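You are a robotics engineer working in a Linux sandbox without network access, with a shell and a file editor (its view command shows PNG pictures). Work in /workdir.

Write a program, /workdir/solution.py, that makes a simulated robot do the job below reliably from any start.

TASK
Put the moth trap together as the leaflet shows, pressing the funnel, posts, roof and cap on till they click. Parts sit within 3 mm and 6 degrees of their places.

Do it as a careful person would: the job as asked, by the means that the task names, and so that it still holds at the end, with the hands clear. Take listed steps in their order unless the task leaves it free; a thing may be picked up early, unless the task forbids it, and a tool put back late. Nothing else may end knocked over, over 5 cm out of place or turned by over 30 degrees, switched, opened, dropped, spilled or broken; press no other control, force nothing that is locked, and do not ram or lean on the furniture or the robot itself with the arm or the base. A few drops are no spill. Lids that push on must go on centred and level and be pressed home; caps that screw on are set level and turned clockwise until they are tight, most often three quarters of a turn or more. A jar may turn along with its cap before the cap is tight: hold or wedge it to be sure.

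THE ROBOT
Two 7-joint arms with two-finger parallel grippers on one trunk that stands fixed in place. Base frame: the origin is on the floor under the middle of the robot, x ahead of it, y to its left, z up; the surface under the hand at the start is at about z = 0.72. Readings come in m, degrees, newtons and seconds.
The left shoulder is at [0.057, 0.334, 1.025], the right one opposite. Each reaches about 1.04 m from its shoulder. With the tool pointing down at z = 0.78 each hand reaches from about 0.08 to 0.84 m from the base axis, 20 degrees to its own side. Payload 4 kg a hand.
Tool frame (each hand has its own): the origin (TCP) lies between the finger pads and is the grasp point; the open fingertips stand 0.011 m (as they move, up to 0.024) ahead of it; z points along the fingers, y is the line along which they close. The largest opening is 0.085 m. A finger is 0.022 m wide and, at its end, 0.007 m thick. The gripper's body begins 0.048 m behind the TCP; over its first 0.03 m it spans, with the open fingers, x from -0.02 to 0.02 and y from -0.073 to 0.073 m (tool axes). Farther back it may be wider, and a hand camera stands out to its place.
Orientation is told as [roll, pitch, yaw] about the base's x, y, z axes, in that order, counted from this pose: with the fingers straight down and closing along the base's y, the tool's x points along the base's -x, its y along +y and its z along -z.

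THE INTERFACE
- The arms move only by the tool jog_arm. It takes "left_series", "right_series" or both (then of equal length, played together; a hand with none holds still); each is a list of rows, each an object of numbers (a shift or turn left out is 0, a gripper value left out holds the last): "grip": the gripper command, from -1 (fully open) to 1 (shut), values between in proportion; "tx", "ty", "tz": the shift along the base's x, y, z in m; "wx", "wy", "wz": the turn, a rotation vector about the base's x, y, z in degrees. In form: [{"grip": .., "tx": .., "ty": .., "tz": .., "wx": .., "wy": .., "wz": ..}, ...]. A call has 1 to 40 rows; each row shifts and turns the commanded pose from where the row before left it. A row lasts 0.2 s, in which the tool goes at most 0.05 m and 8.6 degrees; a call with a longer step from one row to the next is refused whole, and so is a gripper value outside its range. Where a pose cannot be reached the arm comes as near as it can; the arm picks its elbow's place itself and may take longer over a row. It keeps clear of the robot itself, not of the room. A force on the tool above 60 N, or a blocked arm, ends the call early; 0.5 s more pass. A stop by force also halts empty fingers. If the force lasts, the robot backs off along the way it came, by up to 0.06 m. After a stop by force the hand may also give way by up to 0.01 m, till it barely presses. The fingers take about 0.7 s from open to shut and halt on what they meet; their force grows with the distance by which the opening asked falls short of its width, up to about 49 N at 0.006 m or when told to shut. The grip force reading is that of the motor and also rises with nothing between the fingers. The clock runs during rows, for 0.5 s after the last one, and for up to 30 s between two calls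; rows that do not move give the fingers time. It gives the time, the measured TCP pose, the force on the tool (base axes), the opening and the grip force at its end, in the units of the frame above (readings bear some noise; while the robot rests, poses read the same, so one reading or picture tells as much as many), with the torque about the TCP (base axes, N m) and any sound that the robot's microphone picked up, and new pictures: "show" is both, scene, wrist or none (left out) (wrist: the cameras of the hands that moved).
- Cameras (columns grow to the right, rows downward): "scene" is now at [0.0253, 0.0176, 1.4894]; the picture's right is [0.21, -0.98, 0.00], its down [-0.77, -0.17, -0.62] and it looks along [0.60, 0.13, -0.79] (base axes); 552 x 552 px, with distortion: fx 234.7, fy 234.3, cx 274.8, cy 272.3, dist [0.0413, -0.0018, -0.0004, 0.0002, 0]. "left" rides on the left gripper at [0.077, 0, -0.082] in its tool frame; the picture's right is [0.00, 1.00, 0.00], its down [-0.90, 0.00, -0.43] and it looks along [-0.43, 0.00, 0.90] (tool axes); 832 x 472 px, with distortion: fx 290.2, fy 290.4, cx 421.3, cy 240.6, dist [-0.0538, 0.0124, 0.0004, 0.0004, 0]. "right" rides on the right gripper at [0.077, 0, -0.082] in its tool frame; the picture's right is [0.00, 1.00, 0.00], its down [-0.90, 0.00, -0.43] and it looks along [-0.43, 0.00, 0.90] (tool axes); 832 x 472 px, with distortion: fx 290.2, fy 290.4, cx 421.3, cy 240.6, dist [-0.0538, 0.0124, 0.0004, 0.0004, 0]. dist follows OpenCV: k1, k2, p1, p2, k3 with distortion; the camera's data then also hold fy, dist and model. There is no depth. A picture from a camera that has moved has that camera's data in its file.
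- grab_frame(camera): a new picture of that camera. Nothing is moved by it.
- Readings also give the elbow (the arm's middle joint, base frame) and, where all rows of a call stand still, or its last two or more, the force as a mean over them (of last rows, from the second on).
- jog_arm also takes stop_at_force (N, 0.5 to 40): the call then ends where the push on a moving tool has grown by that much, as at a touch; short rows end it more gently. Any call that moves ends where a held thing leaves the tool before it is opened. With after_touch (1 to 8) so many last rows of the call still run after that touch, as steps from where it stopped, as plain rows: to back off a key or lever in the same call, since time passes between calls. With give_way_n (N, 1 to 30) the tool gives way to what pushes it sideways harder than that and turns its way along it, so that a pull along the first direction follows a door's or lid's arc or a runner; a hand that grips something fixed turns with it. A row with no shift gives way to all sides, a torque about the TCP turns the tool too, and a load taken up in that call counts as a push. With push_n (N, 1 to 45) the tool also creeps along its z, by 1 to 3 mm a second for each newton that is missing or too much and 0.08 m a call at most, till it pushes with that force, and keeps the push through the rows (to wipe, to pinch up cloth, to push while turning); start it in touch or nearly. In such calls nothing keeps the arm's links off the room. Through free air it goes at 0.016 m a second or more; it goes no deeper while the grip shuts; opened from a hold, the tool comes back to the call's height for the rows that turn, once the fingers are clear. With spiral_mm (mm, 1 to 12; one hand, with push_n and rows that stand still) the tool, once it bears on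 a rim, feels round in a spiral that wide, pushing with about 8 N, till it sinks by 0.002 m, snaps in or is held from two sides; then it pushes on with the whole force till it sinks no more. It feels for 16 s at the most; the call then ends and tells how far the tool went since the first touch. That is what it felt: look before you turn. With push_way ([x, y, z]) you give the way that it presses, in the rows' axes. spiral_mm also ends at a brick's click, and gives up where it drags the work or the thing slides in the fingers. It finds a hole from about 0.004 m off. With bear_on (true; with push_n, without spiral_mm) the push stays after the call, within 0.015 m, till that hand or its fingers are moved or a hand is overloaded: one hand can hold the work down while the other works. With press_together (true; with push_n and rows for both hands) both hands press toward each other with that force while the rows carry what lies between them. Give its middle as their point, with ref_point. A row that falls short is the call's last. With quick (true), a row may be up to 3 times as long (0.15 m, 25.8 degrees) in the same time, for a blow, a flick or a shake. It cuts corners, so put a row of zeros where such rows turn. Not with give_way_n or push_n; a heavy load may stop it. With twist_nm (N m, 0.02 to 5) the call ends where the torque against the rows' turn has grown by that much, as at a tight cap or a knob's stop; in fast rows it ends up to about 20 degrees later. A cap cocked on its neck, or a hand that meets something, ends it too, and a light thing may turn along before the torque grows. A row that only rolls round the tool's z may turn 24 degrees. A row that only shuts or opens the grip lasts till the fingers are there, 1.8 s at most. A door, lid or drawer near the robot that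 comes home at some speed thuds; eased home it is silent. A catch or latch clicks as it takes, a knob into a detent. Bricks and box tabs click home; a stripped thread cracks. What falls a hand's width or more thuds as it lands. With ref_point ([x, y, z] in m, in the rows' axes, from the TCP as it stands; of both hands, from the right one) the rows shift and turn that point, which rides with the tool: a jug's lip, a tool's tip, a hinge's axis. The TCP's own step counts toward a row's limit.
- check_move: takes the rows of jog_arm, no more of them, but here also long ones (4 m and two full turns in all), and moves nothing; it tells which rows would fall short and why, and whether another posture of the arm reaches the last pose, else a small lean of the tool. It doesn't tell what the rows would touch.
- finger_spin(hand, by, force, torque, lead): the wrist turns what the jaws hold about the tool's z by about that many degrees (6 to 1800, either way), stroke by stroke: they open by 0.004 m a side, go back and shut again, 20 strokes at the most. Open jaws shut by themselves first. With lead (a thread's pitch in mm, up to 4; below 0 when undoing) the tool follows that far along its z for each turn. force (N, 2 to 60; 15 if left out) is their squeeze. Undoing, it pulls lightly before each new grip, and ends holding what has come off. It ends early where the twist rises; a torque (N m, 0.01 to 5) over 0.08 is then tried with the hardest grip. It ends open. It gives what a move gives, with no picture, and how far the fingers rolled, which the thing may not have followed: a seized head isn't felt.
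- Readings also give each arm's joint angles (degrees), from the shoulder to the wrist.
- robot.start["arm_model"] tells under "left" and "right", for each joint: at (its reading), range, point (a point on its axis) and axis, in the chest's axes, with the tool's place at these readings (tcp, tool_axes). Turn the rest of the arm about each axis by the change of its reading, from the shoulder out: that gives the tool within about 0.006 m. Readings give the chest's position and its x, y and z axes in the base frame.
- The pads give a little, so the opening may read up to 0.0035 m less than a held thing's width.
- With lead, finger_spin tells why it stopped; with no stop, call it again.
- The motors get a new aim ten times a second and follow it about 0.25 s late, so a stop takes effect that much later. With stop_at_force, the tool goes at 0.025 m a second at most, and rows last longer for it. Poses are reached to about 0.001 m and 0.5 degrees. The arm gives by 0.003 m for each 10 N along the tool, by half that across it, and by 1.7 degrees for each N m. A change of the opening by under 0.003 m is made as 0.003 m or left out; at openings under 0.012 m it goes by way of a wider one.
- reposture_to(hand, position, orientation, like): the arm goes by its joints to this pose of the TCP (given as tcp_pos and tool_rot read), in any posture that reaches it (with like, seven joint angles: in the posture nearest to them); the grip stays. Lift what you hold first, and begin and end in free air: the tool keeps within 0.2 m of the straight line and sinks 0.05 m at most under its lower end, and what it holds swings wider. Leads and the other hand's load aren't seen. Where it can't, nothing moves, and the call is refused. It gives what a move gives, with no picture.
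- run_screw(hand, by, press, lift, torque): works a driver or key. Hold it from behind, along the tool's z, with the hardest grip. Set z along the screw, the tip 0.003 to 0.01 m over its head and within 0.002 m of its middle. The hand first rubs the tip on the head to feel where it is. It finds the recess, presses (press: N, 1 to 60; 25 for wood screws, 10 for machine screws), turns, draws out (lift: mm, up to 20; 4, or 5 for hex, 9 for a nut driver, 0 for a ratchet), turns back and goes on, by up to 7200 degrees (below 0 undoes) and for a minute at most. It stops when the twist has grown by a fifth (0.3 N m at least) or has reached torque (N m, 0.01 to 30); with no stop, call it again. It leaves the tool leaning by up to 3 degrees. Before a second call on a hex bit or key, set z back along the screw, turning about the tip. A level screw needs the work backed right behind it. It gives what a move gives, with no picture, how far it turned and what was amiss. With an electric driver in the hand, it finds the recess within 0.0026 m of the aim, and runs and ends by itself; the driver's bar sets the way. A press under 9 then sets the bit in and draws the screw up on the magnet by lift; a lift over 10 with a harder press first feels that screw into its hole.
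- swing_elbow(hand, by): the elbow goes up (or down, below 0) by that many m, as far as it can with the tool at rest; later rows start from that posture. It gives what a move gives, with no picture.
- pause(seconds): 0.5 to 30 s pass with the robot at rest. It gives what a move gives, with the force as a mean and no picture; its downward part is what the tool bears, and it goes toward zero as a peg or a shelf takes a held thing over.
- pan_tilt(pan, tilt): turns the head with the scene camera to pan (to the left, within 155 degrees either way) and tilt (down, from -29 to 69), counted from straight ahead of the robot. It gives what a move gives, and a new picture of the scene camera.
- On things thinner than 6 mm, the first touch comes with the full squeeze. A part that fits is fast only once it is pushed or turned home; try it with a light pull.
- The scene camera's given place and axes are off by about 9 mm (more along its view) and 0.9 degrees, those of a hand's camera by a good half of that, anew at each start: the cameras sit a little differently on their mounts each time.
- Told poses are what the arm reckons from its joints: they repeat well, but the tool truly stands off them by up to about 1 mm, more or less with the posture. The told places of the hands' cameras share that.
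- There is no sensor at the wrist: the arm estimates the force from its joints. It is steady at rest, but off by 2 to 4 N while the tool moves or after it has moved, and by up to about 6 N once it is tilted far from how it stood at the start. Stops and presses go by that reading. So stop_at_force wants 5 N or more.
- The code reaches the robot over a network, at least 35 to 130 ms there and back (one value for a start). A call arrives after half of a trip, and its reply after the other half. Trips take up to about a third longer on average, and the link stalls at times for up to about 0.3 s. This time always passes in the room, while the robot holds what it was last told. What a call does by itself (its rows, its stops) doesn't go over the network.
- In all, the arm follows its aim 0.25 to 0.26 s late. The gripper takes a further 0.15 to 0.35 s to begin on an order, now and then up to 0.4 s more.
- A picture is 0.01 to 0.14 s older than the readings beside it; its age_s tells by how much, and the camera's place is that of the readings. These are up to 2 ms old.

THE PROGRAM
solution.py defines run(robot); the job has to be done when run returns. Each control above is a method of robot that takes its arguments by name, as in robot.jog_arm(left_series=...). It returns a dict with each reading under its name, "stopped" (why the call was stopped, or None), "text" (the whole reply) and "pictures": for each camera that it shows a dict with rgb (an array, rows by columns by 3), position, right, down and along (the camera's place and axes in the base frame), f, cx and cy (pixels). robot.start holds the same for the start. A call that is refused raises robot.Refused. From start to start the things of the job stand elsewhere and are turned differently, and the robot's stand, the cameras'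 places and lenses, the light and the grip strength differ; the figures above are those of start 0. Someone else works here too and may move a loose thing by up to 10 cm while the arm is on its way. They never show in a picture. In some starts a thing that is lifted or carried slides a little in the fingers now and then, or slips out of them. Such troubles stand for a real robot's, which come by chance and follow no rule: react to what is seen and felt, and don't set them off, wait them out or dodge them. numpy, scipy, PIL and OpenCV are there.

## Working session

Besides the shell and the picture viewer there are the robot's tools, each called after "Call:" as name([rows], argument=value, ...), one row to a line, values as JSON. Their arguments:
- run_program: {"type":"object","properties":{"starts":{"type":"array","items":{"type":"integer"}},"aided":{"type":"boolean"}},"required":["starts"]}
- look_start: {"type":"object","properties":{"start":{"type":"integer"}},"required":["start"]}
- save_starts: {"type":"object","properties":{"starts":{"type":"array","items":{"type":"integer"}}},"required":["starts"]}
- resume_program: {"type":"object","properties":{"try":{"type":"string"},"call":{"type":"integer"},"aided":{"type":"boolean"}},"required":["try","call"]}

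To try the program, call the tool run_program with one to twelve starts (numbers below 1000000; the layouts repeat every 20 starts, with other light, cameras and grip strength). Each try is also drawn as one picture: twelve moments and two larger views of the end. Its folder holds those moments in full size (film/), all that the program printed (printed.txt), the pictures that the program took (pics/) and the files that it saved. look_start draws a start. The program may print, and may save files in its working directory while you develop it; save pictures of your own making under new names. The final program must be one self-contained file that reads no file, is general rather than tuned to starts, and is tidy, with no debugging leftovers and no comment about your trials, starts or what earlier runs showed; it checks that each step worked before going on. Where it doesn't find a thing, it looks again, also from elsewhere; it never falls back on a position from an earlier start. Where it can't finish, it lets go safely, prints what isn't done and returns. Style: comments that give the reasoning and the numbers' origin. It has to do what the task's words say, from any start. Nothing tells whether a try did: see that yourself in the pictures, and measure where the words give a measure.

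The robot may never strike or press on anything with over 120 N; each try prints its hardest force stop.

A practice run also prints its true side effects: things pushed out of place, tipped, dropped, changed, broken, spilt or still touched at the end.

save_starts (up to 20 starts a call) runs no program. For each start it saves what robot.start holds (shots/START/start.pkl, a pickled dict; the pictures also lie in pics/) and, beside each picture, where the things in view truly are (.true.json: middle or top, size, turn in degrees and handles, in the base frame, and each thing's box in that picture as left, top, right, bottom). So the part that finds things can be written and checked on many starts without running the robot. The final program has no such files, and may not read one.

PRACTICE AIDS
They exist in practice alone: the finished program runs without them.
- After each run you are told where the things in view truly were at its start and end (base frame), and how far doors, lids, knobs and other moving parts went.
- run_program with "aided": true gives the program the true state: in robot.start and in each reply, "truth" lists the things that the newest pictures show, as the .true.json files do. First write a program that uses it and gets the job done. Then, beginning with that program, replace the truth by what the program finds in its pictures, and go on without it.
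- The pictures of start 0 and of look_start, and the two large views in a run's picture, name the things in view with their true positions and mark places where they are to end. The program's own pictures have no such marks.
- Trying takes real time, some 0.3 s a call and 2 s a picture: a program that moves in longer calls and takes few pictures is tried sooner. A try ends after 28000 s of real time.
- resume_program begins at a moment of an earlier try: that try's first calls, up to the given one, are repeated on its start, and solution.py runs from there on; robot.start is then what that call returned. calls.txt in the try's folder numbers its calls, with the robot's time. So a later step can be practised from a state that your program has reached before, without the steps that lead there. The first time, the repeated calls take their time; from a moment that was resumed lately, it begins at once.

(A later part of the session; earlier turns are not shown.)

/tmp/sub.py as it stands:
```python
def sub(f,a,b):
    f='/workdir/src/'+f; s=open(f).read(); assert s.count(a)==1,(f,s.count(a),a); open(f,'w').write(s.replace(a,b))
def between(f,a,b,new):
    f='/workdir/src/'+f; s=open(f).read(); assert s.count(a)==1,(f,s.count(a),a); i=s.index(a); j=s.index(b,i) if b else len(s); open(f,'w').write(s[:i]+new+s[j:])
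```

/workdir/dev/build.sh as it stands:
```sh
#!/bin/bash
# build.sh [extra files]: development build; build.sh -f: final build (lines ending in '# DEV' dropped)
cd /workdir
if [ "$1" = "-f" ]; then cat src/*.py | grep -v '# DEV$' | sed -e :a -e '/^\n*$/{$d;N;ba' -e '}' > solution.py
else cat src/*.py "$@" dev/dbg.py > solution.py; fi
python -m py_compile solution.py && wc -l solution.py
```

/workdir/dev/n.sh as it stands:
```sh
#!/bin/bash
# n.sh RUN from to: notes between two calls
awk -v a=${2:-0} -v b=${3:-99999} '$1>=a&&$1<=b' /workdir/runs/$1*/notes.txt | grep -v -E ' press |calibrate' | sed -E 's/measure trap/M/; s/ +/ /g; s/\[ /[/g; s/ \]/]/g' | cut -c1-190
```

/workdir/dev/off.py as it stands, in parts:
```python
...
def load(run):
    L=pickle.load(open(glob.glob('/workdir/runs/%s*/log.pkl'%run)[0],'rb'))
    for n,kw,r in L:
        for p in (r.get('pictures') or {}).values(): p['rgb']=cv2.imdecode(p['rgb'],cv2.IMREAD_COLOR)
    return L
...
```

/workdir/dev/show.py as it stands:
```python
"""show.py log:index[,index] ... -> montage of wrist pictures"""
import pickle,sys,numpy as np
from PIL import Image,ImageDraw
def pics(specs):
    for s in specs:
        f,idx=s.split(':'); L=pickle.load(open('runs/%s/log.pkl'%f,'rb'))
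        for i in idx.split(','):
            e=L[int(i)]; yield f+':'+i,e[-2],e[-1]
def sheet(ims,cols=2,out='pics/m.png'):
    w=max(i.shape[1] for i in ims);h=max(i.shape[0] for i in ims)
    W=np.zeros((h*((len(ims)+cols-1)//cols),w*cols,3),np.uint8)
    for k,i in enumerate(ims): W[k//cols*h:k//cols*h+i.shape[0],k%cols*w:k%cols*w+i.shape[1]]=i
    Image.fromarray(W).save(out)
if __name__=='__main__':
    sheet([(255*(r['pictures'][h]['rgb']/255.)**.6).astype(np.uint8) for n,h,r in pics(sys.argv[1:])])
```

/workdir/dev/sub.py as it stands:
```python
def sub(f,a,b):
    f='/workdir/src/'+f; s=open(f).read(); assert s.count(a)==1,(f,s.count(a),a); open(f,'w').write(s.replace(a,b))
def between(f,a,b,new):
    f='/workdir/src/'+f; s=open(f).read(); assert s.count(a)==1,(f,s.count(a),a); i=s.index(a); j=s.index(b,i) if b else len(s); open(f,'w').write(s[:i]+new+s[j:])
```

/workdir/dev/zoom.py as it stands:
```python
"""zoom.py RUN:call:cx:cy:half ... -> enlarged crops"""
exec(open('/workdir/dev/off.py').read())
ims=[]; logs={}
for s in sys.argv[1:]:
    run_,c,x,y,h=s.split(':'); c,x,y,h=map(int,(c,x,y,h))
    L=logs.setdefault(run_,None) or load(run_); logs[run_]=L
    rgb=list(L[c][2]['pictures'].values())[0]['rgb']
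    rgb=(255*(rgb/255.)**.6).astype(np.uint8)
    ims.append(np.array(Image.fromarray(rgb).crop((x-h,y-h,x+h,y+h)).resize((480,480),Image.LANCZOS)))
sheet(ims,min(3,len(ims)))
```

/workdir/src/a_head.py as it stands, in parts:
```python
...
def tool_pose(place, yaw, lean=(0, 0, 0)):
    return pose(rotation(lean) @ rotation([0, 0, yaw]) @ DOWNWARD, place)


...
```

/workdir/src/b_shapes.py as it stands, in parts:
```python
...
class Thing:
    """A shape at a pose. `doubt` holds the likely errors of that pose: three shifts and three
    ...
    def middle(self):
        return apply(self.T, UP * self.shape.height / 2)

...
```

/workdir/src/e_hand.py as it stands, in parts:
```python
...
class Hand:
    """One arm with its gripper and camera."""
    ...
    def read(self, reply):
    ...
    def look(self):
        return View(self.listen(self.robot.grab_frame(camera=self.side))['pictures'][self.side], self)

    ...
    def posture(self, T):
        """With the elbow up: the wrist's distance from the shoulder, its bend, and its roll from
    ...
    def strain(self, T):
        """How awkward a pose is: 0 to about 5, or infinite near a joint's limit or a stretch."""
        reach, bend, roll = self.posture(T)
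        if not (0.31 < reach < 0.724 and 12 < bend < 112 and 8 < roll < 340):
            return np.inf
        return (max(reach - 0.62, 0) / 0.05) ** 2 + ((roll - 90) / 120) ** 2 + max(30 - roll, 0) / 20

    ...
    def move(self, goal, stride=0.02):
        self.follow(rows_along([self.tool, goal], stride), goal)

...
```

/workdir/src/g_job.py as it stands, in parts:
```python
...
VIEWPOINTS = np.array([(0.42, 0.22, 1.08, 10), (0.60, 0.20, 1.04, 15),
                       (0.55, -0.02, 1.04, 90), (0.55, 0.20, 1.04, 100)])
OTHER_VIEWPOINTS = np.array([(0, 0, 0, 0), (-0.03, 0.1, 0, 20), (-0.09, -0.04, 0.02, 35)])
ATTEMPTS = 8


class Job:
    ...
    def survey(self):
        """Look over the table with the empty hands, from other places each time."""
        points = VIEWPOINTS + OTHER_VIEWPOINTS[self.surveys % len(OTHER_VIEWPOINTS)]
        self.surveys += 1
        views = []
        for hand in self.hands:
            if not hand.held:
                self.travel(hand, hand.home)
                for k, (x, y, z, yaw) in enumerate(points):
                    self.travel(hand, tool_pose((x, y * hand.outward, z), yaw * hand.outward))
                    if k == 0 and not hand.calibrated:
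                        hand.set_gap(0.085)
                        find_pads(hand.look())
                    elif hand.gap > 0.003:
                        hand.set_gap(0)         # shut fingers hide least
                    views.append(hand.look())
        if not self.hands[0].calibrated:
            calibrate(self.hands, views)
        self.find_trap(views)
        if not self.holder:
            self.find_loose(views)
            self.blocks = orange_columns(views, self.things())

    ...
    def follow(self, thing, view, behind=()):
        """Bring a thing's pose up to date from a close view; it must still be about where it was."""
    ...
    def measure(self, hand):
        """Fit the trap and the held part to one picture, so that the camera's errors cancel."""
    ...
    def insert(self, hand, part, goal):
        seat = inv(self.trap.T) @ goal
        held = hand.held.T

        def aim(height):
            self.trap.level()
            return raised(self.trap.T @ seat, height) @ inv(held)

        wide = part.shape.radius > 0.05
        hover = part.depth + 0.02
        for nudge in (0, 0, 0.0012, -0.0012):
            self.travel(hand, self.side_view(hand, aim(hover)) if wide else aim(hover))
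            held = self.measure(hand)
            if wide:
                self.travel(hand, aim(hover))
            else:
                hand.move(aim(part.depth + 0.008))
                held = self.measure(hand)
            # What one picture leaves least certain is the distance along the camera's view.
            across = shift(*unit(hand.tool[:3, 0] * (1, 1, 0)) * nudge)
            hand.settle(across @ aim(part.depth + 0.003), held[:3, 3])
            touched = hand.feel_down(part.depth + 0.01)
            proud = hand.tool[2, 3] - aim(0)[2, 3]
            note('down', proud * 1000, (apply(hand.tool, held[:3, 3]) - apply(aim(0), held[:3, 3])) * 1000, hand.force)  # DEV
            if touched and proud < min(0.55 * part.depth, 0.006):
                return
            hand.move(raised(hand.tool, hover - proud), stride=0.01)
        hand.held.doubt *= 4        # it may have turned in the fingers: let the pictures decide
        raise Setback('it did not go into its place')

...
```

```bash
cd /workdir && export OMP_NUM_THREADS=1 OPENBLAS_NUM_THREADS=1; dev/n.sh 028_start63 143 260; cat dev/off.py; python dev/zoom.py 028_start63:143:420:260:90 028_start63:145:420:260:90
```

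```text
144 M [427.54 -122.1 719.54] [0.55 0.19 -0.46] -105.38 0.87 329 held [-0.05 -0.01 -0.26] [0.17 0.02 0.] 0.7 28
146 M [427.65 -122.19 719.71] [0.18 -0.1 -0.29] -105.27 0.85 310 held [-0.21 -0.37 6.57] [-0.15 0.04 -0.01] 0.16 7
146 SETBACK post 2 it has shifted in the fingers
156 SETBACK post 2 the bucket is not to be seen
182 sits 0.0 0.07 0.0 0 clicked False
182 found trap [426.83 -122.55 719.75] -105.28 0.71 next is on False
182 found roof [674.8 -326.09 733.26 1. 0.94 942.3 0.]
182 found cap [424.78 15.7 727.41 1. 0.93 223.47 0.]
182 found lure cage [663.43 -1.85 756.16 1. 0.86 485.21 0.]
182 found post 2 [429.62 -299.44 758.03 1. 0.87 130.75 0.] [414.14 -226.1 726. 0.01 0.85 107.33 1.]
183 plan post 2 right 0.71 [0.43 -0.3 0.78 -45.01 0.01 0.01 -0.] [0.48 -0.11 0.92 -60.28 0.07 -0.01 0.]
186 follow [429.77 -299.12 757.87] [0.15 0.32 -0.16] 0.9 57
188 follow [430.32 -299.22 757.9] [0.54 -0.1 0.03] 0.97 64
192 gripped 12.8 [0.21 0.3 -0.04]
194 M [427.29 -121.82 719.78] [0.39 0.5 -0.23] -105.37 0.9 338 held [-0.02 -0.03 -0.11] [0.05 0.06 0.] 0.78 31
196 M [427.19 -122.13 719.45] [-0.06 -0.24 -0.55] -105.31 0.87 321 held [-0.7 -0.09 2.32] [-0.23 -0.32 0.01] 0.44 18
202 down -1.44 [-0.16 0.48 -1.43] [0.2 0.6 1.1]
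210 follow [427.01 -121.86 823.71] [-0.13 0.56 -0.29] 0.89 374
210 sits 1.17 0.43 1.0 53 clicked True
211 plan post 3 right 10.6 [0.42 -0.23 0.75 -254.43 21.51 7.27 -0.] [0.61 -0.13 0.75 -90. -22. 0. 0.]
215 follow [414.52 -225.34 725.99] [0.38 0.76 -0.01] 1.0 89
217 follow [414.31 -225.36 726.5] [-0.21 -0.01 0.51] 0.8 64
224 gripped 12.8 [0.5 0.39 -0.43]
225 DROPPED post 3 [0.41 -0.26 0.77]
225 SETBACK post 3 hook
247 sits 14.21 0.74 0.0 1 clicked False
247 found trap [426.4 -122.09 719.9] -104.58 0.77 next is on False
247 found roof [674.78 -326.07 733.14 1. 0.96 926.91 0.]
247 found cap [425.15 15.88 727.8 1. 0.91 142.9 0.]
247 found lure cage [663.36 -1.54 755.93 1. 0.88 500.72 0.]
247 found post 3 [408.39 -240.25 726.31 -0. 0.82 153.91 0.]
248 plan post 3 right 8.62 [0.41 -0.25 0.75 -251.5 20.85 6.98 -0.] [0.61 -0.13 0.75 -90. -22. -0. 0.]
251 follow [408.49 -238.87 726.12] [0.1 1.38 -0.2] 0.91 83
253 follow [408.89 -239.35 726.53] [0.4 -0.49 0.42] 0.68 54
260 gripped 12.8 [-0.09 0.01 -0.04]
"""offline helpers: exec the sources, make Views from logged replies, draw"""
import glob,pickle,json,sys,time
sys.path.insert(0,'/workdir/dev')
for f in sorted(glob.glob('/workdir/src/*.py')): exec(compile(open(f).read(),f,'exec'))
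def note(*a): print(' '.join(str(np.round(x,2)) if isinstance(x,(float,np.ndarray,np.floating)) else str(x) for x in a))
from PIL import Image
from show import sheet
np.set_printoptions(precision=4,suppress=True,linewidth=200)
NOMINAL=pose(np.c_[[0,1,0],[-np.cos(.44454),0,-np.sin(.44454)],[-np.sin(.44454),0,np.cos(.44454)]],(.077,0,-.082))
class FakeHand:
    def __init__(s,side): s.side=side; s.mount=s.told_mount=NOMINAL.copy(); s.calibrated=False
    def view(s,r):
        h=s.side
        s.tool=pose(Rotation.from_euler('xyz',r[h+'_tool_rot'],degrees=True).as_matrix()@DOWNWARD,r[h+'_tcp_pos']); s.gap=r[h+'_finger_gap']
        v=View(r['pictures'][h],s); v.rgb=r['pictures'][h]['rgb']; v.truth=r.get('truth'); return v
NAMES={'trap bucket':BUCKET,'trap funnel':FUNNEL,'trap post':POST,'trap roof':ROOF,'lure cage':CAGE,'cage cap':CAP}
def true_things(truth,name=None):
    return [Thing(NAMES[t['name']],shift(*t['centre'][:2],t['foot_top_z'][0])@turn(z=t['yaw']+90)) for t in truth if t['name'] in NAMES and name in(None,t['name'])]
def draw(v,things,box=None,sc=2,mask=True,gamma=.7):
    E=[Edges(v,t,[o for o in things if o is not t]) for t in things]
    if box is None: box=(0,0,832,472)
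    elif box=='auto':
        A=np.concatenate([e.pixels for e in E]); box=np.r_[A.min(0)-15,A.max(0)+15].astype(int)
    rgb=(255*(v.rgb/255)**gamma).astype(np.uint8)
    if mask:
        m=(v.colours==HIDDEN).astype(np.uint8); rgb[(cv2.dilate(m,np.ones((3,3),np.uint8))-m)>0]=(0,120,255)
    im=np.array(Image.fromarray(rgb).crop(tuple(box)).resize((int((box[2]-box[0])*sc),int((box[3]-box[1])*sc)),Image.BICUBIC))
    for e in E:
        for p,m in zip(e.pixels,(e.misfit(2) if 'view' in vars(e) else e.misfit(v,2))):
            q=(p-box[:2]+.5)*sc-.5
            cv2.circle(im,tuple((q*16).astype(int)),int(8*max(sc,1.5)**.7),(255,0,255) if not np.isfinite(m) else (255,0,0) if abs(m)>1 else (0,0,255),-1,cv2.LINE_AA,4)
    return im
def desc(T): return '%s yaw %.2f tilt %s'%(T[:3,3]*1000,heading(T[:3,0]),swing(UP,T[:3,2])[:2].round(2))
def load(run):
    L=pickle.load(open(glob.glob('/workdir/runs/%s*/log.pkl'%run)[0],'rb'))
    for n,kw,r in L:
        for p in (r.get('pictures') or {}).values(): p['rgb']=cv2.imdecode(p['rgb'],cv2.IMREAD_COLOR)
    return L
def shots(L):
    """(call index, side, reply with readings and the picture)"""
    last={}
    for i,(n,kw,r) in enumerate(L):
        if 'left_tcp_pos' in r: last=r
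        if n=='grab_frame' and kw['camera']!='scene': yield i,kw['camera'],{**last,**r}
```

View /workdir/pics/m.png

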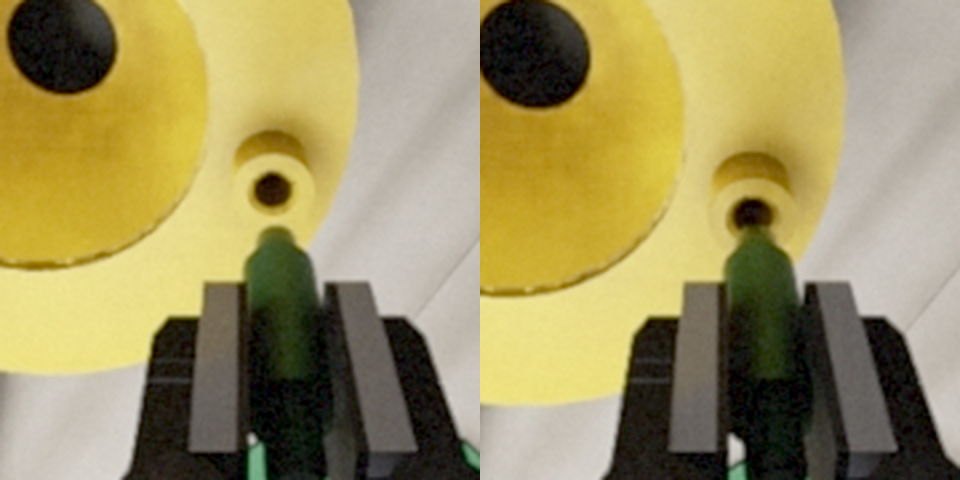

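```bash
cd /workdir && cat > dev/mstat.py <<'E'
import glob,re,sys,numpy as np
np.set_printoptions(suppress=True,precision=2,linewidth=200)
rows={}
for f in sorted(glob.glob('runs/*/notes.txt')):
    if f[5:8]<sys.argv[1]: continue
    part=None; ms=[]
    for l in open(f):
        w=l.split()
        if w[1]=='plan': part=w[2]; ms=[]
        if w[1]=='measure':
            x=[float(v) for v in re.findall(r'-?\d+\.?\d*',l)][1:]
            if len(x)==17: ms.append(x)
        if w[1] in('down','SETBACK') and ms:
            rows.setdefault(part,[]).append((f[5:-10],ms,l.strip()[:60])); ms=[]
for part,R in rows.items():
    two=[(f,np.array(m[-2]),np.array(m[-1]),l) for f,m,l in R if len(m)>=2]
    if not two: continue
    A=np.array([t[1] for t in two]);B=np.array([t[2] for t in two])
    print(part,len(two))
    for nm,M in(('1st',A),('2nd',B)):
        print('  ',nm,'held mean',M[:,9:12].mean(0),'sd',M[:,9:12].std(0),'agree',np.percentile(M[:,15],[0,5,50]),'edges',np.percentile(M[:,16],[0,5,50]),'trap agree',np.percentile(M[:,7],[0,5,50]))
    print('   trap diff sd',(B-A)[:,:3].std(0),'max',np.abs(B-A)[:,:3].max(0))
    for f,a,b,l in two:
        if abs(b[11]-a[11])>1.5 or b[15]<.5: print('     ',f,a[9:12],a[15],b[9:12],b[15],l)
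E
python dev/mstat.py 019
```

```text
post 102
   1st held mean [-0.06  0.01 -0.19] sd [0.11 0.13 0.61] agree [0.58 0.62 0.87] edges [23. 25. 38.] trap agree [0.76 0.82 0.89]
   2nd held mean [-0.18 -0.01  0.1 ] sd [0.15 0.13 1.9 ] agree [0.07 0.4  0.76] edges [ 2.  14.2 32.5] trap agree [0.79 0.82 0.87]
   trap diff sd [0.25 0.27 0.19] max [0.78 0.8  0.55]
      019_start50 [-0.33  0.03 -0.83] 0.74 [0.17 0.25 0.7 ] 0.7 199 down 10.84 [-0.22 -0.31 10.84] [ 1.8  0.5 -0.1]
      019_start50 [-0.31  0.09 -0.71] 0.72 [0.29 0.46 0.84] 0.73 207 down 10.79 [ 0.31  0.26 10.79] [ 1.1  0.  -0.7]
      019_start50 [-0.35  0.04 -0.91] 0.74 [0.17 0.35 0.61] 0.66 218 down 0.33 [-0.22  1.88  0.33] [ 1.7  0.2 -0.3]
      021_start63 [ 0.11  0.38 -2.2 ] 0.64 [ 0.37  0.49 -7.33] 0.61 133 down 7.51 [0.64 0.34 7.51] [ 0.6  0.7 -0.3]
      021_start63 [ 0.11  0.39 -2.35] 0.64 [ 0.03  0.42 -7.38] 0.4 144 down 7.47 [-0.88  0.18  7.47] [-0.1  1.9 -0.2]
      021_start63 [ 0.1   0.41 -2.45] 0.64 [0.   0.24 7.99] 0.07 155 down -6.5 [-0.71  0.95 -6.5 ] [-1.6  1.6 -0.4]
      021_start63 [-0.05  0.37 -1.65] 0.62 [-0.36  0.06  0.64] 0.12 166 down -0.65 [ 0.29 -0.95 -0.65] [-0.4  1.1 -0.3]
      021_start63 [ 0.1  -0.02  0.17] 0.7 [ 0.44 -0.41  8.31] 0.24 273 down -7.0 [ 0.34  0.36 -7.  ] [-1.5  1.2 -1.1]
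      021_start63 [ 0.16  0.03 -0.16] 0.72 [ 0.02 -0.35  7.33] 0.2 284 down -6.62 [ 0.55 -0.42 -6.62] [-0.3  1.2  0.4]
      028_start63 [-0.05 -0.01 -0.26] 0.7 [-0.21 -0.37  6.57] 0.16 146 SETBACK post 2 it has shifted in the fingers
      028_start63 [-0.02 -0.03 -0.11] 0.78 [-0.7  -0.09  2.32] 0.44 202 down -1.44 [-0.16  0.48 -1.43] [0.2 0.6 1.1]
lure 35
   1st held mean [-0.16  0.02 -0.44] sd [0.4  0.16 0.32] agree [0.64 0.66 0.92] edges [49.  51.1 66. ] trap agree [0.79 0.8  0.88]
   2nd held mean [-0.13  0.01 -0.44] sd [0.42 0.2  0.32] agree [0.66 0.69 0.92] edges [49.  51.1 66. ] trap agree [0.76 0.79 0.87]
   trap diff sd [0.35 0.25 0.27] max [1.07 0.55 0.76]
cap 43
   1st held mean [-0.4  -0.01  0.45] sd [0.33 0.1  0.54] agree [0.89 0.94 1.  ] edges [29. 32. 33.] trap agree [0.74 0.76 0.8 ]
   2nd held mean [-0.42  0.02  0.36] sd [0.3  0.08 0.49] agree [0.86 0.88 0.97] edges [29. 30. 32.] trap agree [0.73 0.74 0.78]
   trap diff sd [0.35 0.42 0.15] max [1.2  1.08 0.53]
```

```bash
cd /workdir && export OMP_NUM_THREADS=1 OPENBLAS_NUM_THREADS=1; cat > /tmp/e.py <<'E'
exec(open('dev/sub.py').read())
sub('g_job.py',"""                hand.move(aim(part.depth + 0.008))
                held = self.measure(hand)
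""","""                # From this close the part's tip merges with the dark opening: fit only the trap.
                hand.move(aim(part.depth + 0.008))
                self.follow(self.trap, hand.look(), [Thing(part.shape, hand.tool @ held)])
""")
sub('g_job.py',"""ATTEMPTS = 8
""","""# While one hand holds a part, the other looks only for the trap, which stands near the middle.
TRAP_VIEWPOINTS = np.array([(0.38, 0.12, 1.1, 10), (0.5, 0.03, 1.08, 0), (0.36, -0.08, 1.1, 0)])
ATTEMPTS = 8
""")
sub('g_job.py',"enumerate(points):","enumerate(TRAP_VIEWPOINTS if self.holder else points):")
E
python /tmp/e.py; cat > /tmp/t.py <<'E'
exec(open('/workdir/dev/off.py').read())
h=Hand.__new__(Hand); h.outward=1; h.shoulder=np.array([.057,.334,1.025])
for p in [*TRAP_VIEWPOINTS,*VIEWPOINTS]:
    T=tool_pose(p[:3],p[3]); print(p,np.round(h.posture(T),2),h.strain(T))
E
python /tmp/t.py
```

```text
[ 0.38  0.12  1.1  10.  ] [ 0.55 84.56 43.53] 0.1499882885992643
[0.5  0.03 1.08 0.  ] [ 0.65 91.39 34.46] 0.5564410656282355
[ 0.36 -0.08  1.1   0.  ] [ 0.64 92.5  53.8 ] 0.26956055052855105
[ 0.42  0.22  1.08 10.  ] [ 0.53 80.74 27.43] 0.4000892447361087
[ 0.6   0.2   1.04 15.  ] [ 0.65 86.84 28.86] 0.5997039091242619
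[ 0.55 -0.02  1.04 90.  ] [  0.69  94.19 125.68] 1.9507290224734115
[  0.55   0.2    1.04 100.  ] [  0.61  81.61 115.21] 0.044120784708231504
```

```bash
cd /workdir && cat dev/drops.py dev/tr.py; for r in 021_start60 021_start62 028_start63 028_start65 028_start66 028_start80 020_start52; do echo == $r; cat runs/$r/printed.txt 2>/dev/null | head -20; done; ls runs/028_start80
```

```text
"""drops.py RUN..: true resting poses that are not upright, or not at a usual height, and the setbacks around them"""
import pickle,glob,sys,numpy as np
USUAL={'trap bucket':(.77,),'trap funnel':(.754,.845,.846),'trap post':(.758,.897,.898),'trap roof':(.733,.928,.929),'lure cage':(.756,.924),'cage cap':(.728,.962,.963)}
for f in sorted(sum((glob.glob('/workdir/runs/%s*/log.pkl'%a) for a in sys.argv[1:]),[])):
    L=pickle.load(open(f,'rb')); seen=set(); last={}; out=[]
    for i,(n,kw,r) in enumerate(L):
        if 'left_tcp_pos' in r: last=r
        if n!='grab_frame' or max(last['left_grasp_force']*(last['left_finger_gap']>.003),last['right_grasp_force']*(last['right_finger_gap']>.003))>15: continue
        for t in r.get('truth') or []:
            key=(t['name'],tuple(np.round(np.array(t['centre'])*250)),t.get('tilt',0)//5)
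            if t['name'] in USUAL and key not in seen and (t.get('tilt',0)>2 or min(abs(t['centre'][2]-z) for z in USUAL[t['name']])>.0015):
                seen.add(key); out.append((i,'%s %s tilt %s'%(t['name'],t['centre'],t.get('tilt'))))
    out+=[(int(l.split()[0]),' '.join(l.split()[1:])[:70]) for l in open(f.replace('log.pkl','notes.txt')) if 'DROPPED' in l or 'SETBACK' in l and 'on purpose' not in l]
    print('==',f.split('/')[-2]); prev=None
    for i,x in sorted(out):
        if x!=prev: print(' ',i,x)
        prev=x
"""tr.py RUN NAME [from to]: the truth of a thing whenever it changes, with sounds and stops"""
import pickle,glob,sys
L=pickle.load(open(glob.glob('/workdir/runs/%s*/log.pkl'%sys.argv[1])[0],'rb'))
a,b=(int(sys.argv[3]),int(sys.argv[4])) if len(sys.argv)>3 else (0,10**6)
seen=set()
for i,(n,kw,r) in enumerate(L):
    out=[]
    if n=='grab_frame':
        for t in r.get('truth') or []:
            key=(t['name'],tuple(t['centre']),t.get('tilt'))
            if sys.argv[2] in t['name'] and key not in seen: seen.add(key); out.append('%s yaw %s tilt %s'%(t['centre'],t['yaw'],t.get('tilt')))
    out+=[l for l in r.get('text','').splitlines() if 'heard' in l]
    if r.get('stopped') and 'as was asked' not in r['stopped']: out.append(r['stopped'][:120])
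    if out and a<=i<=b: print(i,'; '.join(out))
== 021_start60
post 1: dropped on purpose: post
The moth trap is put together.
calls 322 cpu 51
== 021_start62
funnel: it is not where it was
post 1: dropped on purpose: post
The moth trap is put together.
calls 365 cpu 80
== 028_start63
post 1: hook
post 2: it has shifted in the fingers
post 2: the bucket is not to be seen
post 3: hook
cap: hook
The moth trap is put together.
calls 427 cpu 156
== 028_start65
post 1: hook
post 3: it is not to be seen
post 3: it is not to be seen
post 3: it is not to be seen
post 3: it is not to be seen
post 3: it is not to be seen
post 3: it is not to be seen
Not fitted: post 3, roof, lure cage, cap
calls 282 cpu 319
== 028_start66
cap: hook
The moth trap is put together.
calls 322 cpu 59
== 028_start80
bucket: it is not where it was
cap: hook
The moth trap is put together.
calls 330 cpu 85
== 020_start52
bucket: it slipped out of the fingers
funnel: the fingers did not close on it properly
The moth trap is put together.
calls 317 cpu 73
calls.txt
film
film.png
log.pkl
notes.txt
pics
printed.txt
solution.py
```

```bash
cd /workdir && python dev/drops.py 021_start60 021_start62 028_start63 028_start80 016_start44; python - <<'E'
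import pickle
L=pickle.load(open('/workdir/runs/028_start63/log.pkl','rb'))
for i in (182,181,180,179):
    for t in L[i][2].get('truth') or []:
        if 'post' in t['name']: print(i,t)
E
```

```text
== 016_start44
  122 trap post [0.711, -0.107, 0.727] tilt 90
  123 SETBACK post 1 it does not sit in its place
  205 SETBACK post 3 no hand can get at it
  264 trap post [0.46, -0.057, 0.897] tilt 180
  286 SETBACK post 3 it did not click
  474 trap post [0.462, -0.055, 0.897] tilt 180
  475 SETBACK post 3 it did not click
== 021_start60
  101 DROPPED post [ 0.55 -0.2 0.87]
  105 trap post [0.616, -0.193, 0.727] tilt 90
  200 trap post [0.4, -0.359, 0.726] tilt 90
== 021_start62
  35 SETBACK funnel it is not where it was
  112 DROPPED post [ 0.51 -0.15 0.88]
  116 trap post [0.493, -0.104, 0.727] tilt 90
  219 trap post [0.614, 0.22, 0.727] tilt 90
== 028_start63
  80 DROPPED post 1 [ 0.42 -0.23 0.95]
  80 SETBACK post 1 hook
  84 trap post [0.415, -0.226, 0.727] tilt 90
  146 SETBACK post 2 it has shifted in the fingers
  156 SETBACK post 2 the bucket is not to be seen
  225 DROPPED post 3 [ 0.41 -0.26 0.77]
  225 SETBACK post 3 hook
  229 trap post [0.409, -0.24, 0.727] tilt 90
  268 trap post [0.611, -0.139, 0.726] tilt 90
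  378 DROPPED cap [0.42 0.02 0.9 ]
  378 SETBACK cap hook
== 028_start80
  35 SETBACK bucket it is not where it was
  275 DROPPED cap [0.47 0.17 0.98]
  275 SETBACK cap hook
182 {'name': 'trap post', 'centre': [0.43, -0.299, 0.758], 'size': [0.013, 0.013, 0.061], 'yaw': -74.0, 'tilt': 0, 'foot_top_z': [0.727, 0.788]}
182 {'name': 'trap post', 'centre': [0.415, -0.226, 0.727], 'size': [0.013, 0.013, 0.061], 'yaw': 16.0, 'tilt': 90, 'foot_top_z': [0.719, 0.734]}
182 {'name': 'trap post', 'centre': [0.412, -0.179, 0.897], 'size': [0.013, 0.013, 0.061], 'yaw': -29.0, 'tilt': 0, 'foot_top_z': [0.867, 0.928]}
182 {'name': 'post rack', 'centre': [0.443, -0.347, 0.73], 'size': [0.15, 0.044, 0.02], 'yaw': -74.0, 'tilt': 0, 'foot_top_z': [0.72, 0.74]}
181 {'name': 'trap post', 'centre': [0.43, -0.299, 0.758], 'size': [0.013, 0.013, 0.061], 'yaw': -74.0, 'tilt': 0, 'foot_top_z': [0.727, 0.788]}
181 {'name': 'trap post', 'centre': [0.415, -0.226, 0.727], 'size': [0.013, 0.013, 0.061], 'yaw': 16.0, 'tilt': 90, 'foot_top_z': [0.719, 0.734]}
181 {'name': 'trap post', 'centre': [0.412, -0.179, 0.897], 'size': [0.013, 0.013, 0.061], 'yaw': -29.0, 'tilt': 0, 'foot_top_z': [0.867, 0.928]}
181 {'name': 'post rack', 'centre': [0.443, -0.347, 0.73], 'size': [0.15, 0.044, 0.02], 'yaw': -74.0, 'tilt': 0, 'foot_top_z': [0.72, 0.74]}
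180 {'name': 'trap post', 'centre': [0.43, -0.299, 0.758], 'size': [0.013, 0.013, 0.061], 'yaw': -74.0, 'tilt': 0, 'foot_top_z': [0.727, 0.788]}
180 {'name': 'trap post', 'centre': [0.415, -0.226, 0.727], 'size': [0.013, 0.013, 0.061], 'yaw': 16.0, 'tilt': 90, 'foot_top_z': [0.719, 0.734]}
180 {'name': 'trap post', 'centre': [0.412, -0.179, 0.897], 'size': [0.013, 0.013, 0.061], 'yaw': -29.0, 'tilt': 0, 'foot_top_z': [0.867, 0.928]}
180 {'name': 'post rack', 'centre': [0.443, -0.347, 0.73], 'size': [0.15, 0.044, 0.02], 'yaw': -74.0, 'tilt': 0, 'foot_top_z': [0.72, 0.74]}
179 {'name': 'trap post', 'centre': [0.43, -0.299, 0.758], 'size': [0.013, 0.013, 0.061], 'yaw': -74.0, 'tilt': 0, 'foot_top_z': [0.727, 0.788]}
179 {'name': 'trap post', 'centre': [0.415, -0.226, 0.727], 'size': [0.013, 0.013, 0.061], 'yaw': 16.0, 'tilt': 90, 'foot_top_z': [0.719, 0.734]}
179 {'name': 'trap post', 'centre': [0.412, -0.179, 0.897], 'size': [0.013, 0.013, 0.061], 'yaw': -29.0, 'tilt': 0, 'foot_top_z': [0.867, 0.928]}
```

```bash
cd /workdir && sed -i '$ s/.*/SEED=2; WHICH=["post 3"]; COUNT=1; ATTEMPTS=6/' dev/x2.py && dev/build.sh dev/x2.py
```

```text
1634 solution.py
```

Call:
run_program(starts=[81,82,83,84,85,86], aided=true)

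```text
start 81: the program ran to its end; ended at 494 s after 319 calls; force stops 0; side effects: none; picture: runs/029_start81/film.png
truly, at the start (base frame, m): trap bucket middle [0.73, -0.154, 0.77], turned -113.0 degrees; lure cage middle [0.792, 0.211, 0.756], turned 122.0 degrees; trap funnel middle [0.61, 0.067, 0.754], turned -64.0 degrees; trap post middle [0.444, -0.169, 0.758], turned -76.0 degrees; trap post middle [0.456, -0.218, 0.758], turned -76.0 degrees; trap post middle [0.468, -0.266, 0.758], turned -76.0 degrees; trap roof middle [0.649, -0.396, 0.733], turned -155.0 degrees; cage cap middle [0.78, 0.052, 0.728], turned -66.0 degrees; post rack middle [0.456, -0.218, 0.73], turned -76.0 degrees
truly, at the end (base frame, m): trap bucket middle [0.401, -0.002, 0.77], turned -73.0 degrees; lure cage middle [0.401, -0.002, 0.924], turned 50.0 degrees; trap funnel middle [0.401, -0.002, 0.845], turned -74.0 degrees; trap post middle [0.386, -0.059, 0.897], turned -90.0 degrees; trap post middle [0.358, 0.04, 0.897], turned -30.0 degrees; trap roof middle [0.401, -0.002, 0.928], turned -74.0 degrees; cage cap middle [0.401, -0.002, 0.962], turned -141.0 degrees; post rack middle [0.456, -0.218, 0.73], turned -76.0 degrees; cage stand middle [0.59, 0.33, 0.733], turned -90.0 degrees
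funnel: it did not go into its place
The moth trap is put together.
calls 320 cpu 37

start 82: the program ran to its end; ended at 381 s after 237 calls; force stops 0; side effects: none; picture: runs/029_start82/film.png
truly, at the start (base frame, m): trap bucket middle [0.456, 0.029, 0.77], turned 160.0 degrees; lure cage middle [0.785, 0.421, 0.756], turned 72.0 degrees; trap funnel middle [0.492, 0.249, 0.754], turned -8.0 degrees; trap post middle [0.508, -0.163, 0.758], turned -71.0 degrees; trap post middle [0.524, -0.21, 0.758], turned -71.0 degrees; trap post middle [0.54, -0.258, 0.758], turned -71.0 degrees; trap roof middle [0.725, -0.233, 0.733], turned 71.0 degrees; cage cap middle [0.635, 0.479, 0.728], turned -21.0 degrees; post rack middle [0.524, -0.21, 0.73], turned -71.0 degrees
truly, at the end (base frame, m): trap bucket middle [0.454, 0.029, 0.77], turned 161.0 degrees; lure cage middle [0.454, 0.029, 0.924], turned -19.0 degrees; trap funnel middle [0.454, 0.029, 0.845], turned 0.0 degrees; trap post middle [0.454, 0.088, 0.897], turned -41.0 degrees; trap post middle [0.505, 0.0, 0.897], turned -41.0 degrees; trap post middle [0.403, 0.0, 0.897], turned -40.0 degrees; trap roof middle [0.454, 0.029, 0.928], turned 120.0 degrees; cage cap middle [0.454, 0.029, 0.962], turned -67.0 degrees; cage stand middle [0.54, 0.43, 0.733], turned -90.0 degrees; post rack middle [0.524, -0.211, 0.73], turned -71.0 degrees
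The moth trap is put together.
calls 238 cpu 36

start 83: the program ran to its end; ended at 466 s after 296 calls; force stops 0; side effects: none; picture: runs/029_start83/film.png
truly, at the start (base frame, m): trap bucket middle [0.428, -0.123, 0.77], turned 108.0 degrees; lure cage middle [0.664, -0.001, 0.756], turned 171.0 degrees; trap funnel middle [0.567, 0.153, 0.754], turned 93.0 degrees; trap post middle [0.43, -0.298, 0.758], turned -74.0 degrees; trap post middle [0.444, -0.347, 0.758], turned -74.0 degrees; trap post middle [0.457, -0.395, 0.758], turned -74.0 degrees; trap roof middle [0.676, -0.326, 0.733], turned -90.0 degrees; cage cap middle [0.425, 0.016, 0.728], turned -180.0 degrees; post rack middle [0.444, -0.347, 0.73], turned -74.0 degrees; cage stand middle [0.54, 0.28, 0.733], turned -90.0 degrees
truly, at the end (base frame, m): trap bucket middle [0.429, -0.123, 0.77], turned 109.0 degrees; lure cage middle [0.428, -0.122, 0.924], turned 129.0 degrees; trap funnel middle [0.429, -0.123, 0.845], turned 45.0 degrees; trap roof middle [0.429, -0.123, 0.928], turned -75.0 degrees; cage cap middle [0.428, -0.122, 0.962], turned -179.0 degrees; post rack middle [0.444, -0.346, 0.73], turned -74.0 degrees; cage stand middle [0.54, 0.28, 0.733], turned -90.0 degrees
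post 3: hook
The moth trap is put together.
calls 297 cpu 61

start 84: the program ran to its end; ended at 598 s after 263 calls; force stops 0; side effects: none; picture: runs/029_start84/film.png
truly, at the start (base frame, m): trap bucket middle [0.693, 0.06, 0.77], turned -173.0 degrees; lure cage middle [0.772, 0.485, 0.756], turned -168.0 degrees; trap funnel middle [0.688, 0.257, 0.754], turned 3.0 degrees; trap post middle [0.647, -0.085, 0.758], turned -106.0 degrees; trap post middle [0.634, -0.133, 0.758], turned -106.0 degrees; trap post middle [0.621, -0.181, 0.758], turned -106.0 degrees; trap roof middle [0.879, -0.245, 0.733], turned 6.0 degrees; cage cap middle [0.585, 0.451, 0.728], turned -155.0 degrees; post rack middle [0.634, -0.133, 0.73], turned -106.0 degrees
truly, at the end (base frame, m): trap bucket middle [0.468, 0.0, 0.77], turned -175.0 degrees; lure cage middle [0.772, 0.485, 0.756], turned -168.0 degrees; trap funnel middle [0.468, 0.0, 0.845], turned -74.0 degrees; trap post middle [0.525, 0.016, 0.897], turned -90.0 degrees; trap post middle [0.453, -0.057, 0.897], turned -90.0 degrees; trap roof middle [0.879, -0.245, 0.733], turned 6.0 degrees; cage cap middle [0.585, 0.451, 0.728], turned -155.0 degrees
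post 3: hook
post 3: no hand can get at it
post 3: no hand can get at it
post 3: no hand can get at it
post 3: no hand can get at it
post 3: no hand can get at it
Not fitted: post 3, roof, lure cage, cap
calls 264 cpu 249

start 85: the program ran to its end; ended at 397 s after 262 calls; force stops 0; side effects: none; picture: runs/029_start85/film.png
truly, at the start (base frame, m): trap bucket middle [0.586, -0.123, 0.77], turned 94.0 degrees; lure cage middle [0.734, 0.29, 0.756], turned -145.0 degrees; trap funnel middle [0.586, 0.128, 0.754], turned -88.0 degrees; trap post middle [0.416, -0.172, 0.758], turned -112.0 degrees; trap post middle [0.397, -0.218, 0.758], turned -112.0 degrees; trap post middle [0.379, -0.265, 0.758], turned -112.0 degrees; trap roof middle [0.643, -0.424, 0.733], turned -172.0 degrees; cage cap middle [0.368, -0.013, 0.728], turned -2.0 degrees; post rack middle [0.397, -0.218, 0.73], turned -112.0 degrees; cage stand middle [0.54, 0.28, 0.733], turned -90.0 degrees
truly, at the end (base frame, m): trap bucket middle [0.38, 0.13, 0.77], turned 112.0 degrees; lure cage middle [0.38, 0.13, 0.924], turned -142.0 degrees; trap funnel middle [0.38, 0.13, 0.845], turned -55.0 degrees; trap post middle [0.385, 0.071, 0.897], turned -78.0 degrees; trap post middle [0.327, 0.155, 0.897], turned -63.0 degrees; trap roof middle [0.38, 0.13, 0.928], turned -55.0 degrees; cage cap middle [0.38, 0.13, 0.962], turned -12.0 degrees; post rack middle [0.397, -0.218, 0.73], turned -112.0 degrees; cage stand middle [0.54, 0.28, 0.733], turned -90.0 degrees
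The moth trap is put together.
calls 263 cpu 36

start 86: the program ran to its end; ended at 376 s after 246 calls; force stops 0; side effects: none; picture: runs/029_start86/film.png
truly, at the start (base frame, m): trap bucket middle [0.499, 0.044, 0.77], turned 96.0 degrees; lure cage middle [0.647, 0.3, 0.756], turned -156.0 degrees; trap funnel middle [0.424, 0.302, 0.754], turned 163.0 degrees; trap post middle [0.58, -0.086, 0.758], turned -85.0 degrees; trap post middle [0.584, -0.136, 0.758], turned -85.0 degrees; trap post middle [0.589, -0.186, 0.758], turned -85.0 degrees; trap roof middle [0.842, -0.191, 0.733], turned 177.0 degrees; cage cap middle [0.721, 0.388, 0.728], turned -26.0 degrees; post rack middle [0.584, -0.136, 0.73], turned -85.0 degrees; cage stand middle [0.54, 0.48, 0.733], turned -90.0 degrees
truly, at the end (base frame, m): trap bucket middle [0.498, 0.043, 0.77], turned 94.0 degrees; lure cage middle [0.498, 0.042, 0.924], turned 168.0 degrees; trap funnel middle [0.498, 0.043, 0.845], turned 120.0 degrees; trap post middle [0.447, 0.013, 0.897], turned -40.0 degrees; trap post middle [0.549, 0.013, 0.897], turned -70.0 degrees; trap post middle [0.498, 0.102, 0.897], turned -55.0 degrees; trap roof middle [0.498, 0.043, 0.928], turned -120.0 degrees; cage cap middle [0.498, 0.042, 0.962], turned -41.0 degrees; cage stand middle [0.54, 0.48, 0.733], turned -90.0 degrees
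The moth trap is put together.
calls 247 cpu 33
```

```bash
cd /workdir && python dev/drops.py 029; dev/n.sh 029_start81 40 110; echo; dev/n.sh 029_start84 150 270
```

```text
== 029_start81
  104 SETBACK funnel it did not go into its place
== 029_start82
== 029_start83
  145 DROPPED post 3 [ 0.39 -0.08 0.95]
  145 SETBACK post 3 hook
== 029_start84
  161 DROPPED post 3 [0.49 0. 1. ]
  161 SETBACK post 3 hook
  165 trap post [0.546, -0.022, 0.751] tilt 0
  183 SETBACK post 3 no hand can get at it
== 029_start85
== 029_start86
41 gripped 2.8 [0.03 0.26 0.58]
46 follow [400.79 -1.57 770.36] [0.79 -1.57 0.36] 0.89 175
48 plan funnel left 0.02 [0.56 0.1 0.8 55.54 0.03 -0.21 0.] [0.36 0.04 0.89 40.03 0.16 -0.05 0.]
51 follow [610.36 66.87 754.43] [-1.43 -0.36 -0.23] 0.89 339
53 follow [609.34 66.64 754.46] [-1.02 -0.22 0.04] 0.91 306
60 gripped 17.3 [0.08 -0.36 -0.42]
63 M [399.91 -2.65 719.41] [-1.01 -1. -0.59] 39.99 0.96 189 held [0.18 0.05 -0.09] [0.14 0.06 -0.28] 0.77 213
70 down 8.39 [0.81 0.15 8.33] [-0.5 0.3 0.9]
74 M [399.9 -2.33 719.47] [-0.02 0.29 -0.53] 39.93 0.98 189 held [0.25 0. -0.12] [-0.11 0.28 -0.79] 0.8 218
81 down 8.21 [0.37 -0.92 8.31] [0.9 -0.3 1.2]
85 M [399.79 -2.45 719.4] [-0.09 -0.12 -0.6] 39.95 0.97 190 held [0.21 0. -0.07] [-0.35 0.18 -1.26] 0.8 219
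92 down 7.76 [-0.99 -0.93 7.82] [0.1 0.2 -0.4]
96 M [399.96 -2.29 719.4] [0.14 0.17 -0.6] 39.89 0.98 193 held [0.15 0. -0.08] [-0.51 -0. -1.57] 0.82 220
103 down 8.38 [0.91 -0.07 8.68] [0.8 -0.3 2.7]
104 SETBACK funnel it did not go into its place

151 follow [647.48 -85.53 757.92] [0.01 0.49 -0.66] 1.0 63
153 follow [647.54 -86.08 757.93] [0.06 -0.55 0.01] 0.98 65
160 gripped 12.4 [0.36 0.61 -0.01]
161 DROPPED post 3 [0.49 0. 1.]
161 SETBACK post 3 hook
183 sits 0.0 0.13 0.0 0 clicked False
183 found trap [468.45 -0.48 720.31] -104.15 0.8 next is on False
183 found roof [878.87 -245.37 733.25 1. 0.95 634.46 0.]
183 found cap [585.43 450.29 727.71 1. 0.95 142.14 0.]
183 found lure cage [773.27 485.23 755.78 1. 0.88 182.05 0.]
183 found post 3 [545.93 -23.05 751.91 1. 0.89 79.36 1.]
183 SETBACK post 3 no hand can get at it
203 sits 0.0 0.11 0.0 0 clicked False
203 found trap [468.01 -0.77 720.22] -104.11 0.78 next is on False
203 found roof [878.77 -245.56 733.62 1. 0.95 815.27 0.]
203 found cap [584.94 449.12 728.01 1. 0.95 168.23 0.]
203 found lure cage [772.09 484.18 755.97 1. 0.9 195.38 0.]
203 found post 3 [544.93 -24.43 758. 1. 0.94 62.95 0.]
203 SETBACK post 3 no hand can get at it
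223 sits 0.0 0.09 0.0 0 clicked False
223 found trap [468.02 -0.67 720.23] -104.14 0.8 next is on False
223 found roof [878.52 -245.73 733.52 1. 0.94 894.18 0.]
223 found cap [584.71 449.7 727.93 1. 0.91 146.36 0.]
223 found lure cage [772.95 484.73 755.83 1. 0.89 189.11 0.]
223 found post 3 [546.46 -22.82 755.01 1. 0.9 170.11 0.]
223 SETBACK post 3 no hand can get at it
243 sits 0.0 0.1 0.0 0 clicked False
243 found trap [468.13 -0.56 720.34] -104.14 0.8 next is on False
243 found roof [878.6 -245.61 733.33 1. 0.93 601.97 0.]
243 found cap [585.1 449.62 727.94 1. 0.92 130.38 0.]
243 found lure cage [772.66 484.17 756.28 1. 0.91 198.8 0.]
243 found post 3 [546.11 -22.12 749.95 1. 0.9 86.7 1.]
243 SETBACK post 3 no hand can get at it
263 sits 0.0 0.08 0.0 0 clicked False
263 found trap [467.82 -0.56 720.25] -104.11 0.8 next is on False
263 found roof [878.8 -245.86 733.36 1. 0.95 815.56 0.]
263 found cap [584.9 449.85 727.93 1. 0.95 165.52 0.]
263 found lure cage [772.02 483.94 756.3 1. 0.88 185.89 0.]
263 found post 3 [544.76 -24.17 758. 1. 0.95 65.61 0.]
263 SETBACK post 3 no hand can get at it
```

```bash
cd /workdir && dev/n.sh 029_start81 100 150; python dev/tr.py 029_start81 trap 40 150 | cut -c1-220; grep calibrate runs/029_start81/notes.txt; cat dev/held.py | head -30
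```

```text
103 down 8.38 [0.91 -0.07 8.68] [0.8 -0.3 2.7]
104 SETBACK funnel it did not go into its place
113 found trap [400.44 -1.22 719.06] -0.03 0.83 next is on False
117 M [399.98 -2.31 719.6] [-0.59 -1.08 -0.4] -0.31 0.95 189 held [0.37 0.04 -0.19] [-0.73 -1.73 -6.03] 0.81 212
124 down 1.0 [0.19 -0.3 1.07] [-0.2 0.1 1.6]
127 follow [400.52 -1.72 800.38] [0.71 0.54 0.73] 0.81 272
127 sits 0.04 0.19 0.81 272 clicked False
131 follow [400.95 -2.13 800.45] [0.43 -0.41 0.06] 0.94 286
142 follow [400.9 -2.54 799.7] [-0.06 -0.41 -0.74] 0.96 288
142 sits 0.06 0.41 0.97 291 clicked True
144 plan post 1 right 0.55 [0.46 -0.22 0.78 -74.9 0.02 -0.01 0.] [0.46 0.01 0.92 -45.38 -0.17 -0.26 0.]
147 follow [457.66 -217.98 757.85] [0.19 -0.66 0.21] 0.62 40
149 follow [457.74 -218.25 757.87] [0.08 -0.27 0.03] 0.73 48
45 [0.399, -0.002, 0.77] yaw -74.0 tilt 0
62 [0.513, -0.066, 0.874] yaw -80.0 tilt 0
71 [0.401, -0.002, 0.874] yaw -80.0 tilt 0
73 [0.512, -0.067, 0.873] yaw -80.0 tilt 1
82 [0.401, -0.002, 0.874] yaw -80.0 tilt 1
84 [0.512, -0.067, 0.874] yaw -80.0 tilt 0
93 [0.399, -0.003, 0.874] yaw -80.0 tilt 1
108 [0.382, 0.401, 1.004] yaw -60.0 tilt 2
110 [0.382, 0.402, 1.004] yaw -60.0 tilt 2
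116 [0.518, -0.061, 0.873] yaw -69.0 tilt 2
126 [0.4, -0.002, 0.77] yaw -74.0 tilt 0; [0.401, -0.002, 0.846] yaw -75.0 tilt 0
138 heard: snap
141 [0.401, -0.003, 0.77] yaw -74.0 tilt 0; [0.401, -0.003, 0.845] yaw -75.0 tilt 0
28 calibrate [0.83, 0.9, 0.81, 0.91, 0.84] [-4.94 -3.1  -2.18 -0.3   0.27 -0.44] [-2.38  0.77  2.37 -0.36  0.2  -0.04]
"""held.py RUN...: true place of the held thing in the tool's axes at every picture while gripping"""
import pickle,glob,sys,numpy as np
from scipy.spatial.transform import Rotation as Ro
np.set_printoptions(suppress=True,linewidth=200)
for f in sorted(sum((glob.glob('/workdir/runs/%s*/log.pkl'%a) for a in sys.argv[1:]),[])):
    L=pickle.load(open(f,'rb')); last={}; known={}; grip={}; out=[]
    for i,(n,kw,r) in enumerate(L):
        if 'left_tcp_pos' in r: last=r
        for t in (r.get('truth') or []) if n=='grab_frame' else []: pass
        for h in('left','right'):
            p=np.array(last[h+'_tcp_pos']); R=Ro.from_euler('xyz',last[h+'_tool_rot'],degrees=True).as_matrix()@np.diag([-1,1,-1])
            holding=last[h+'_grasp_force']>15 and last[h+'_finger_gap']>.003
            if holding and h not in grip and known:
                t=min(known,key=lambda t:np.linalg.norm(np.array(t['centre'])-p) if 'trap' in t['name'] or t['name'] in('lure cage','cage cap') else 9)
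                grip[h]=(t['name'],R.T@(np.array(t['centre'])-p),R.T@[0,0,1],i)
            if not holding: grip.pop(h,None)
            if h in grip and n=='grab_frame' and kw['camera']==h:
                name,c0,up,i0=grip[h]
                ts=[t for t in r['truth'] if t['name']==name]
                if ts:
                    t=min(ts,key=lambda t:np.linalg.norm(np.array(t['centre'])-p))
                    d=(R.T@(np.array(t['centre'])-p)-c0)*1000; tilt=np.degrees(np.arccos((R@up)[2]))
                    if np.abs(d).max()>1.8 or abs(t.get('tilt',0)-tilt)>2: out.append('%d %s %s tilt %s/%.0f'%(i,name,d.round(1),t.get('tilt'),tilt))
        if n=='grab_frame' and r.get('truth'): known=r['truth']
        if 'left the tool' in (r.get('stopped') or ''): out.append('%d LOST'%i)
    print(f.split('/')[-2],'; '.join(out))
```

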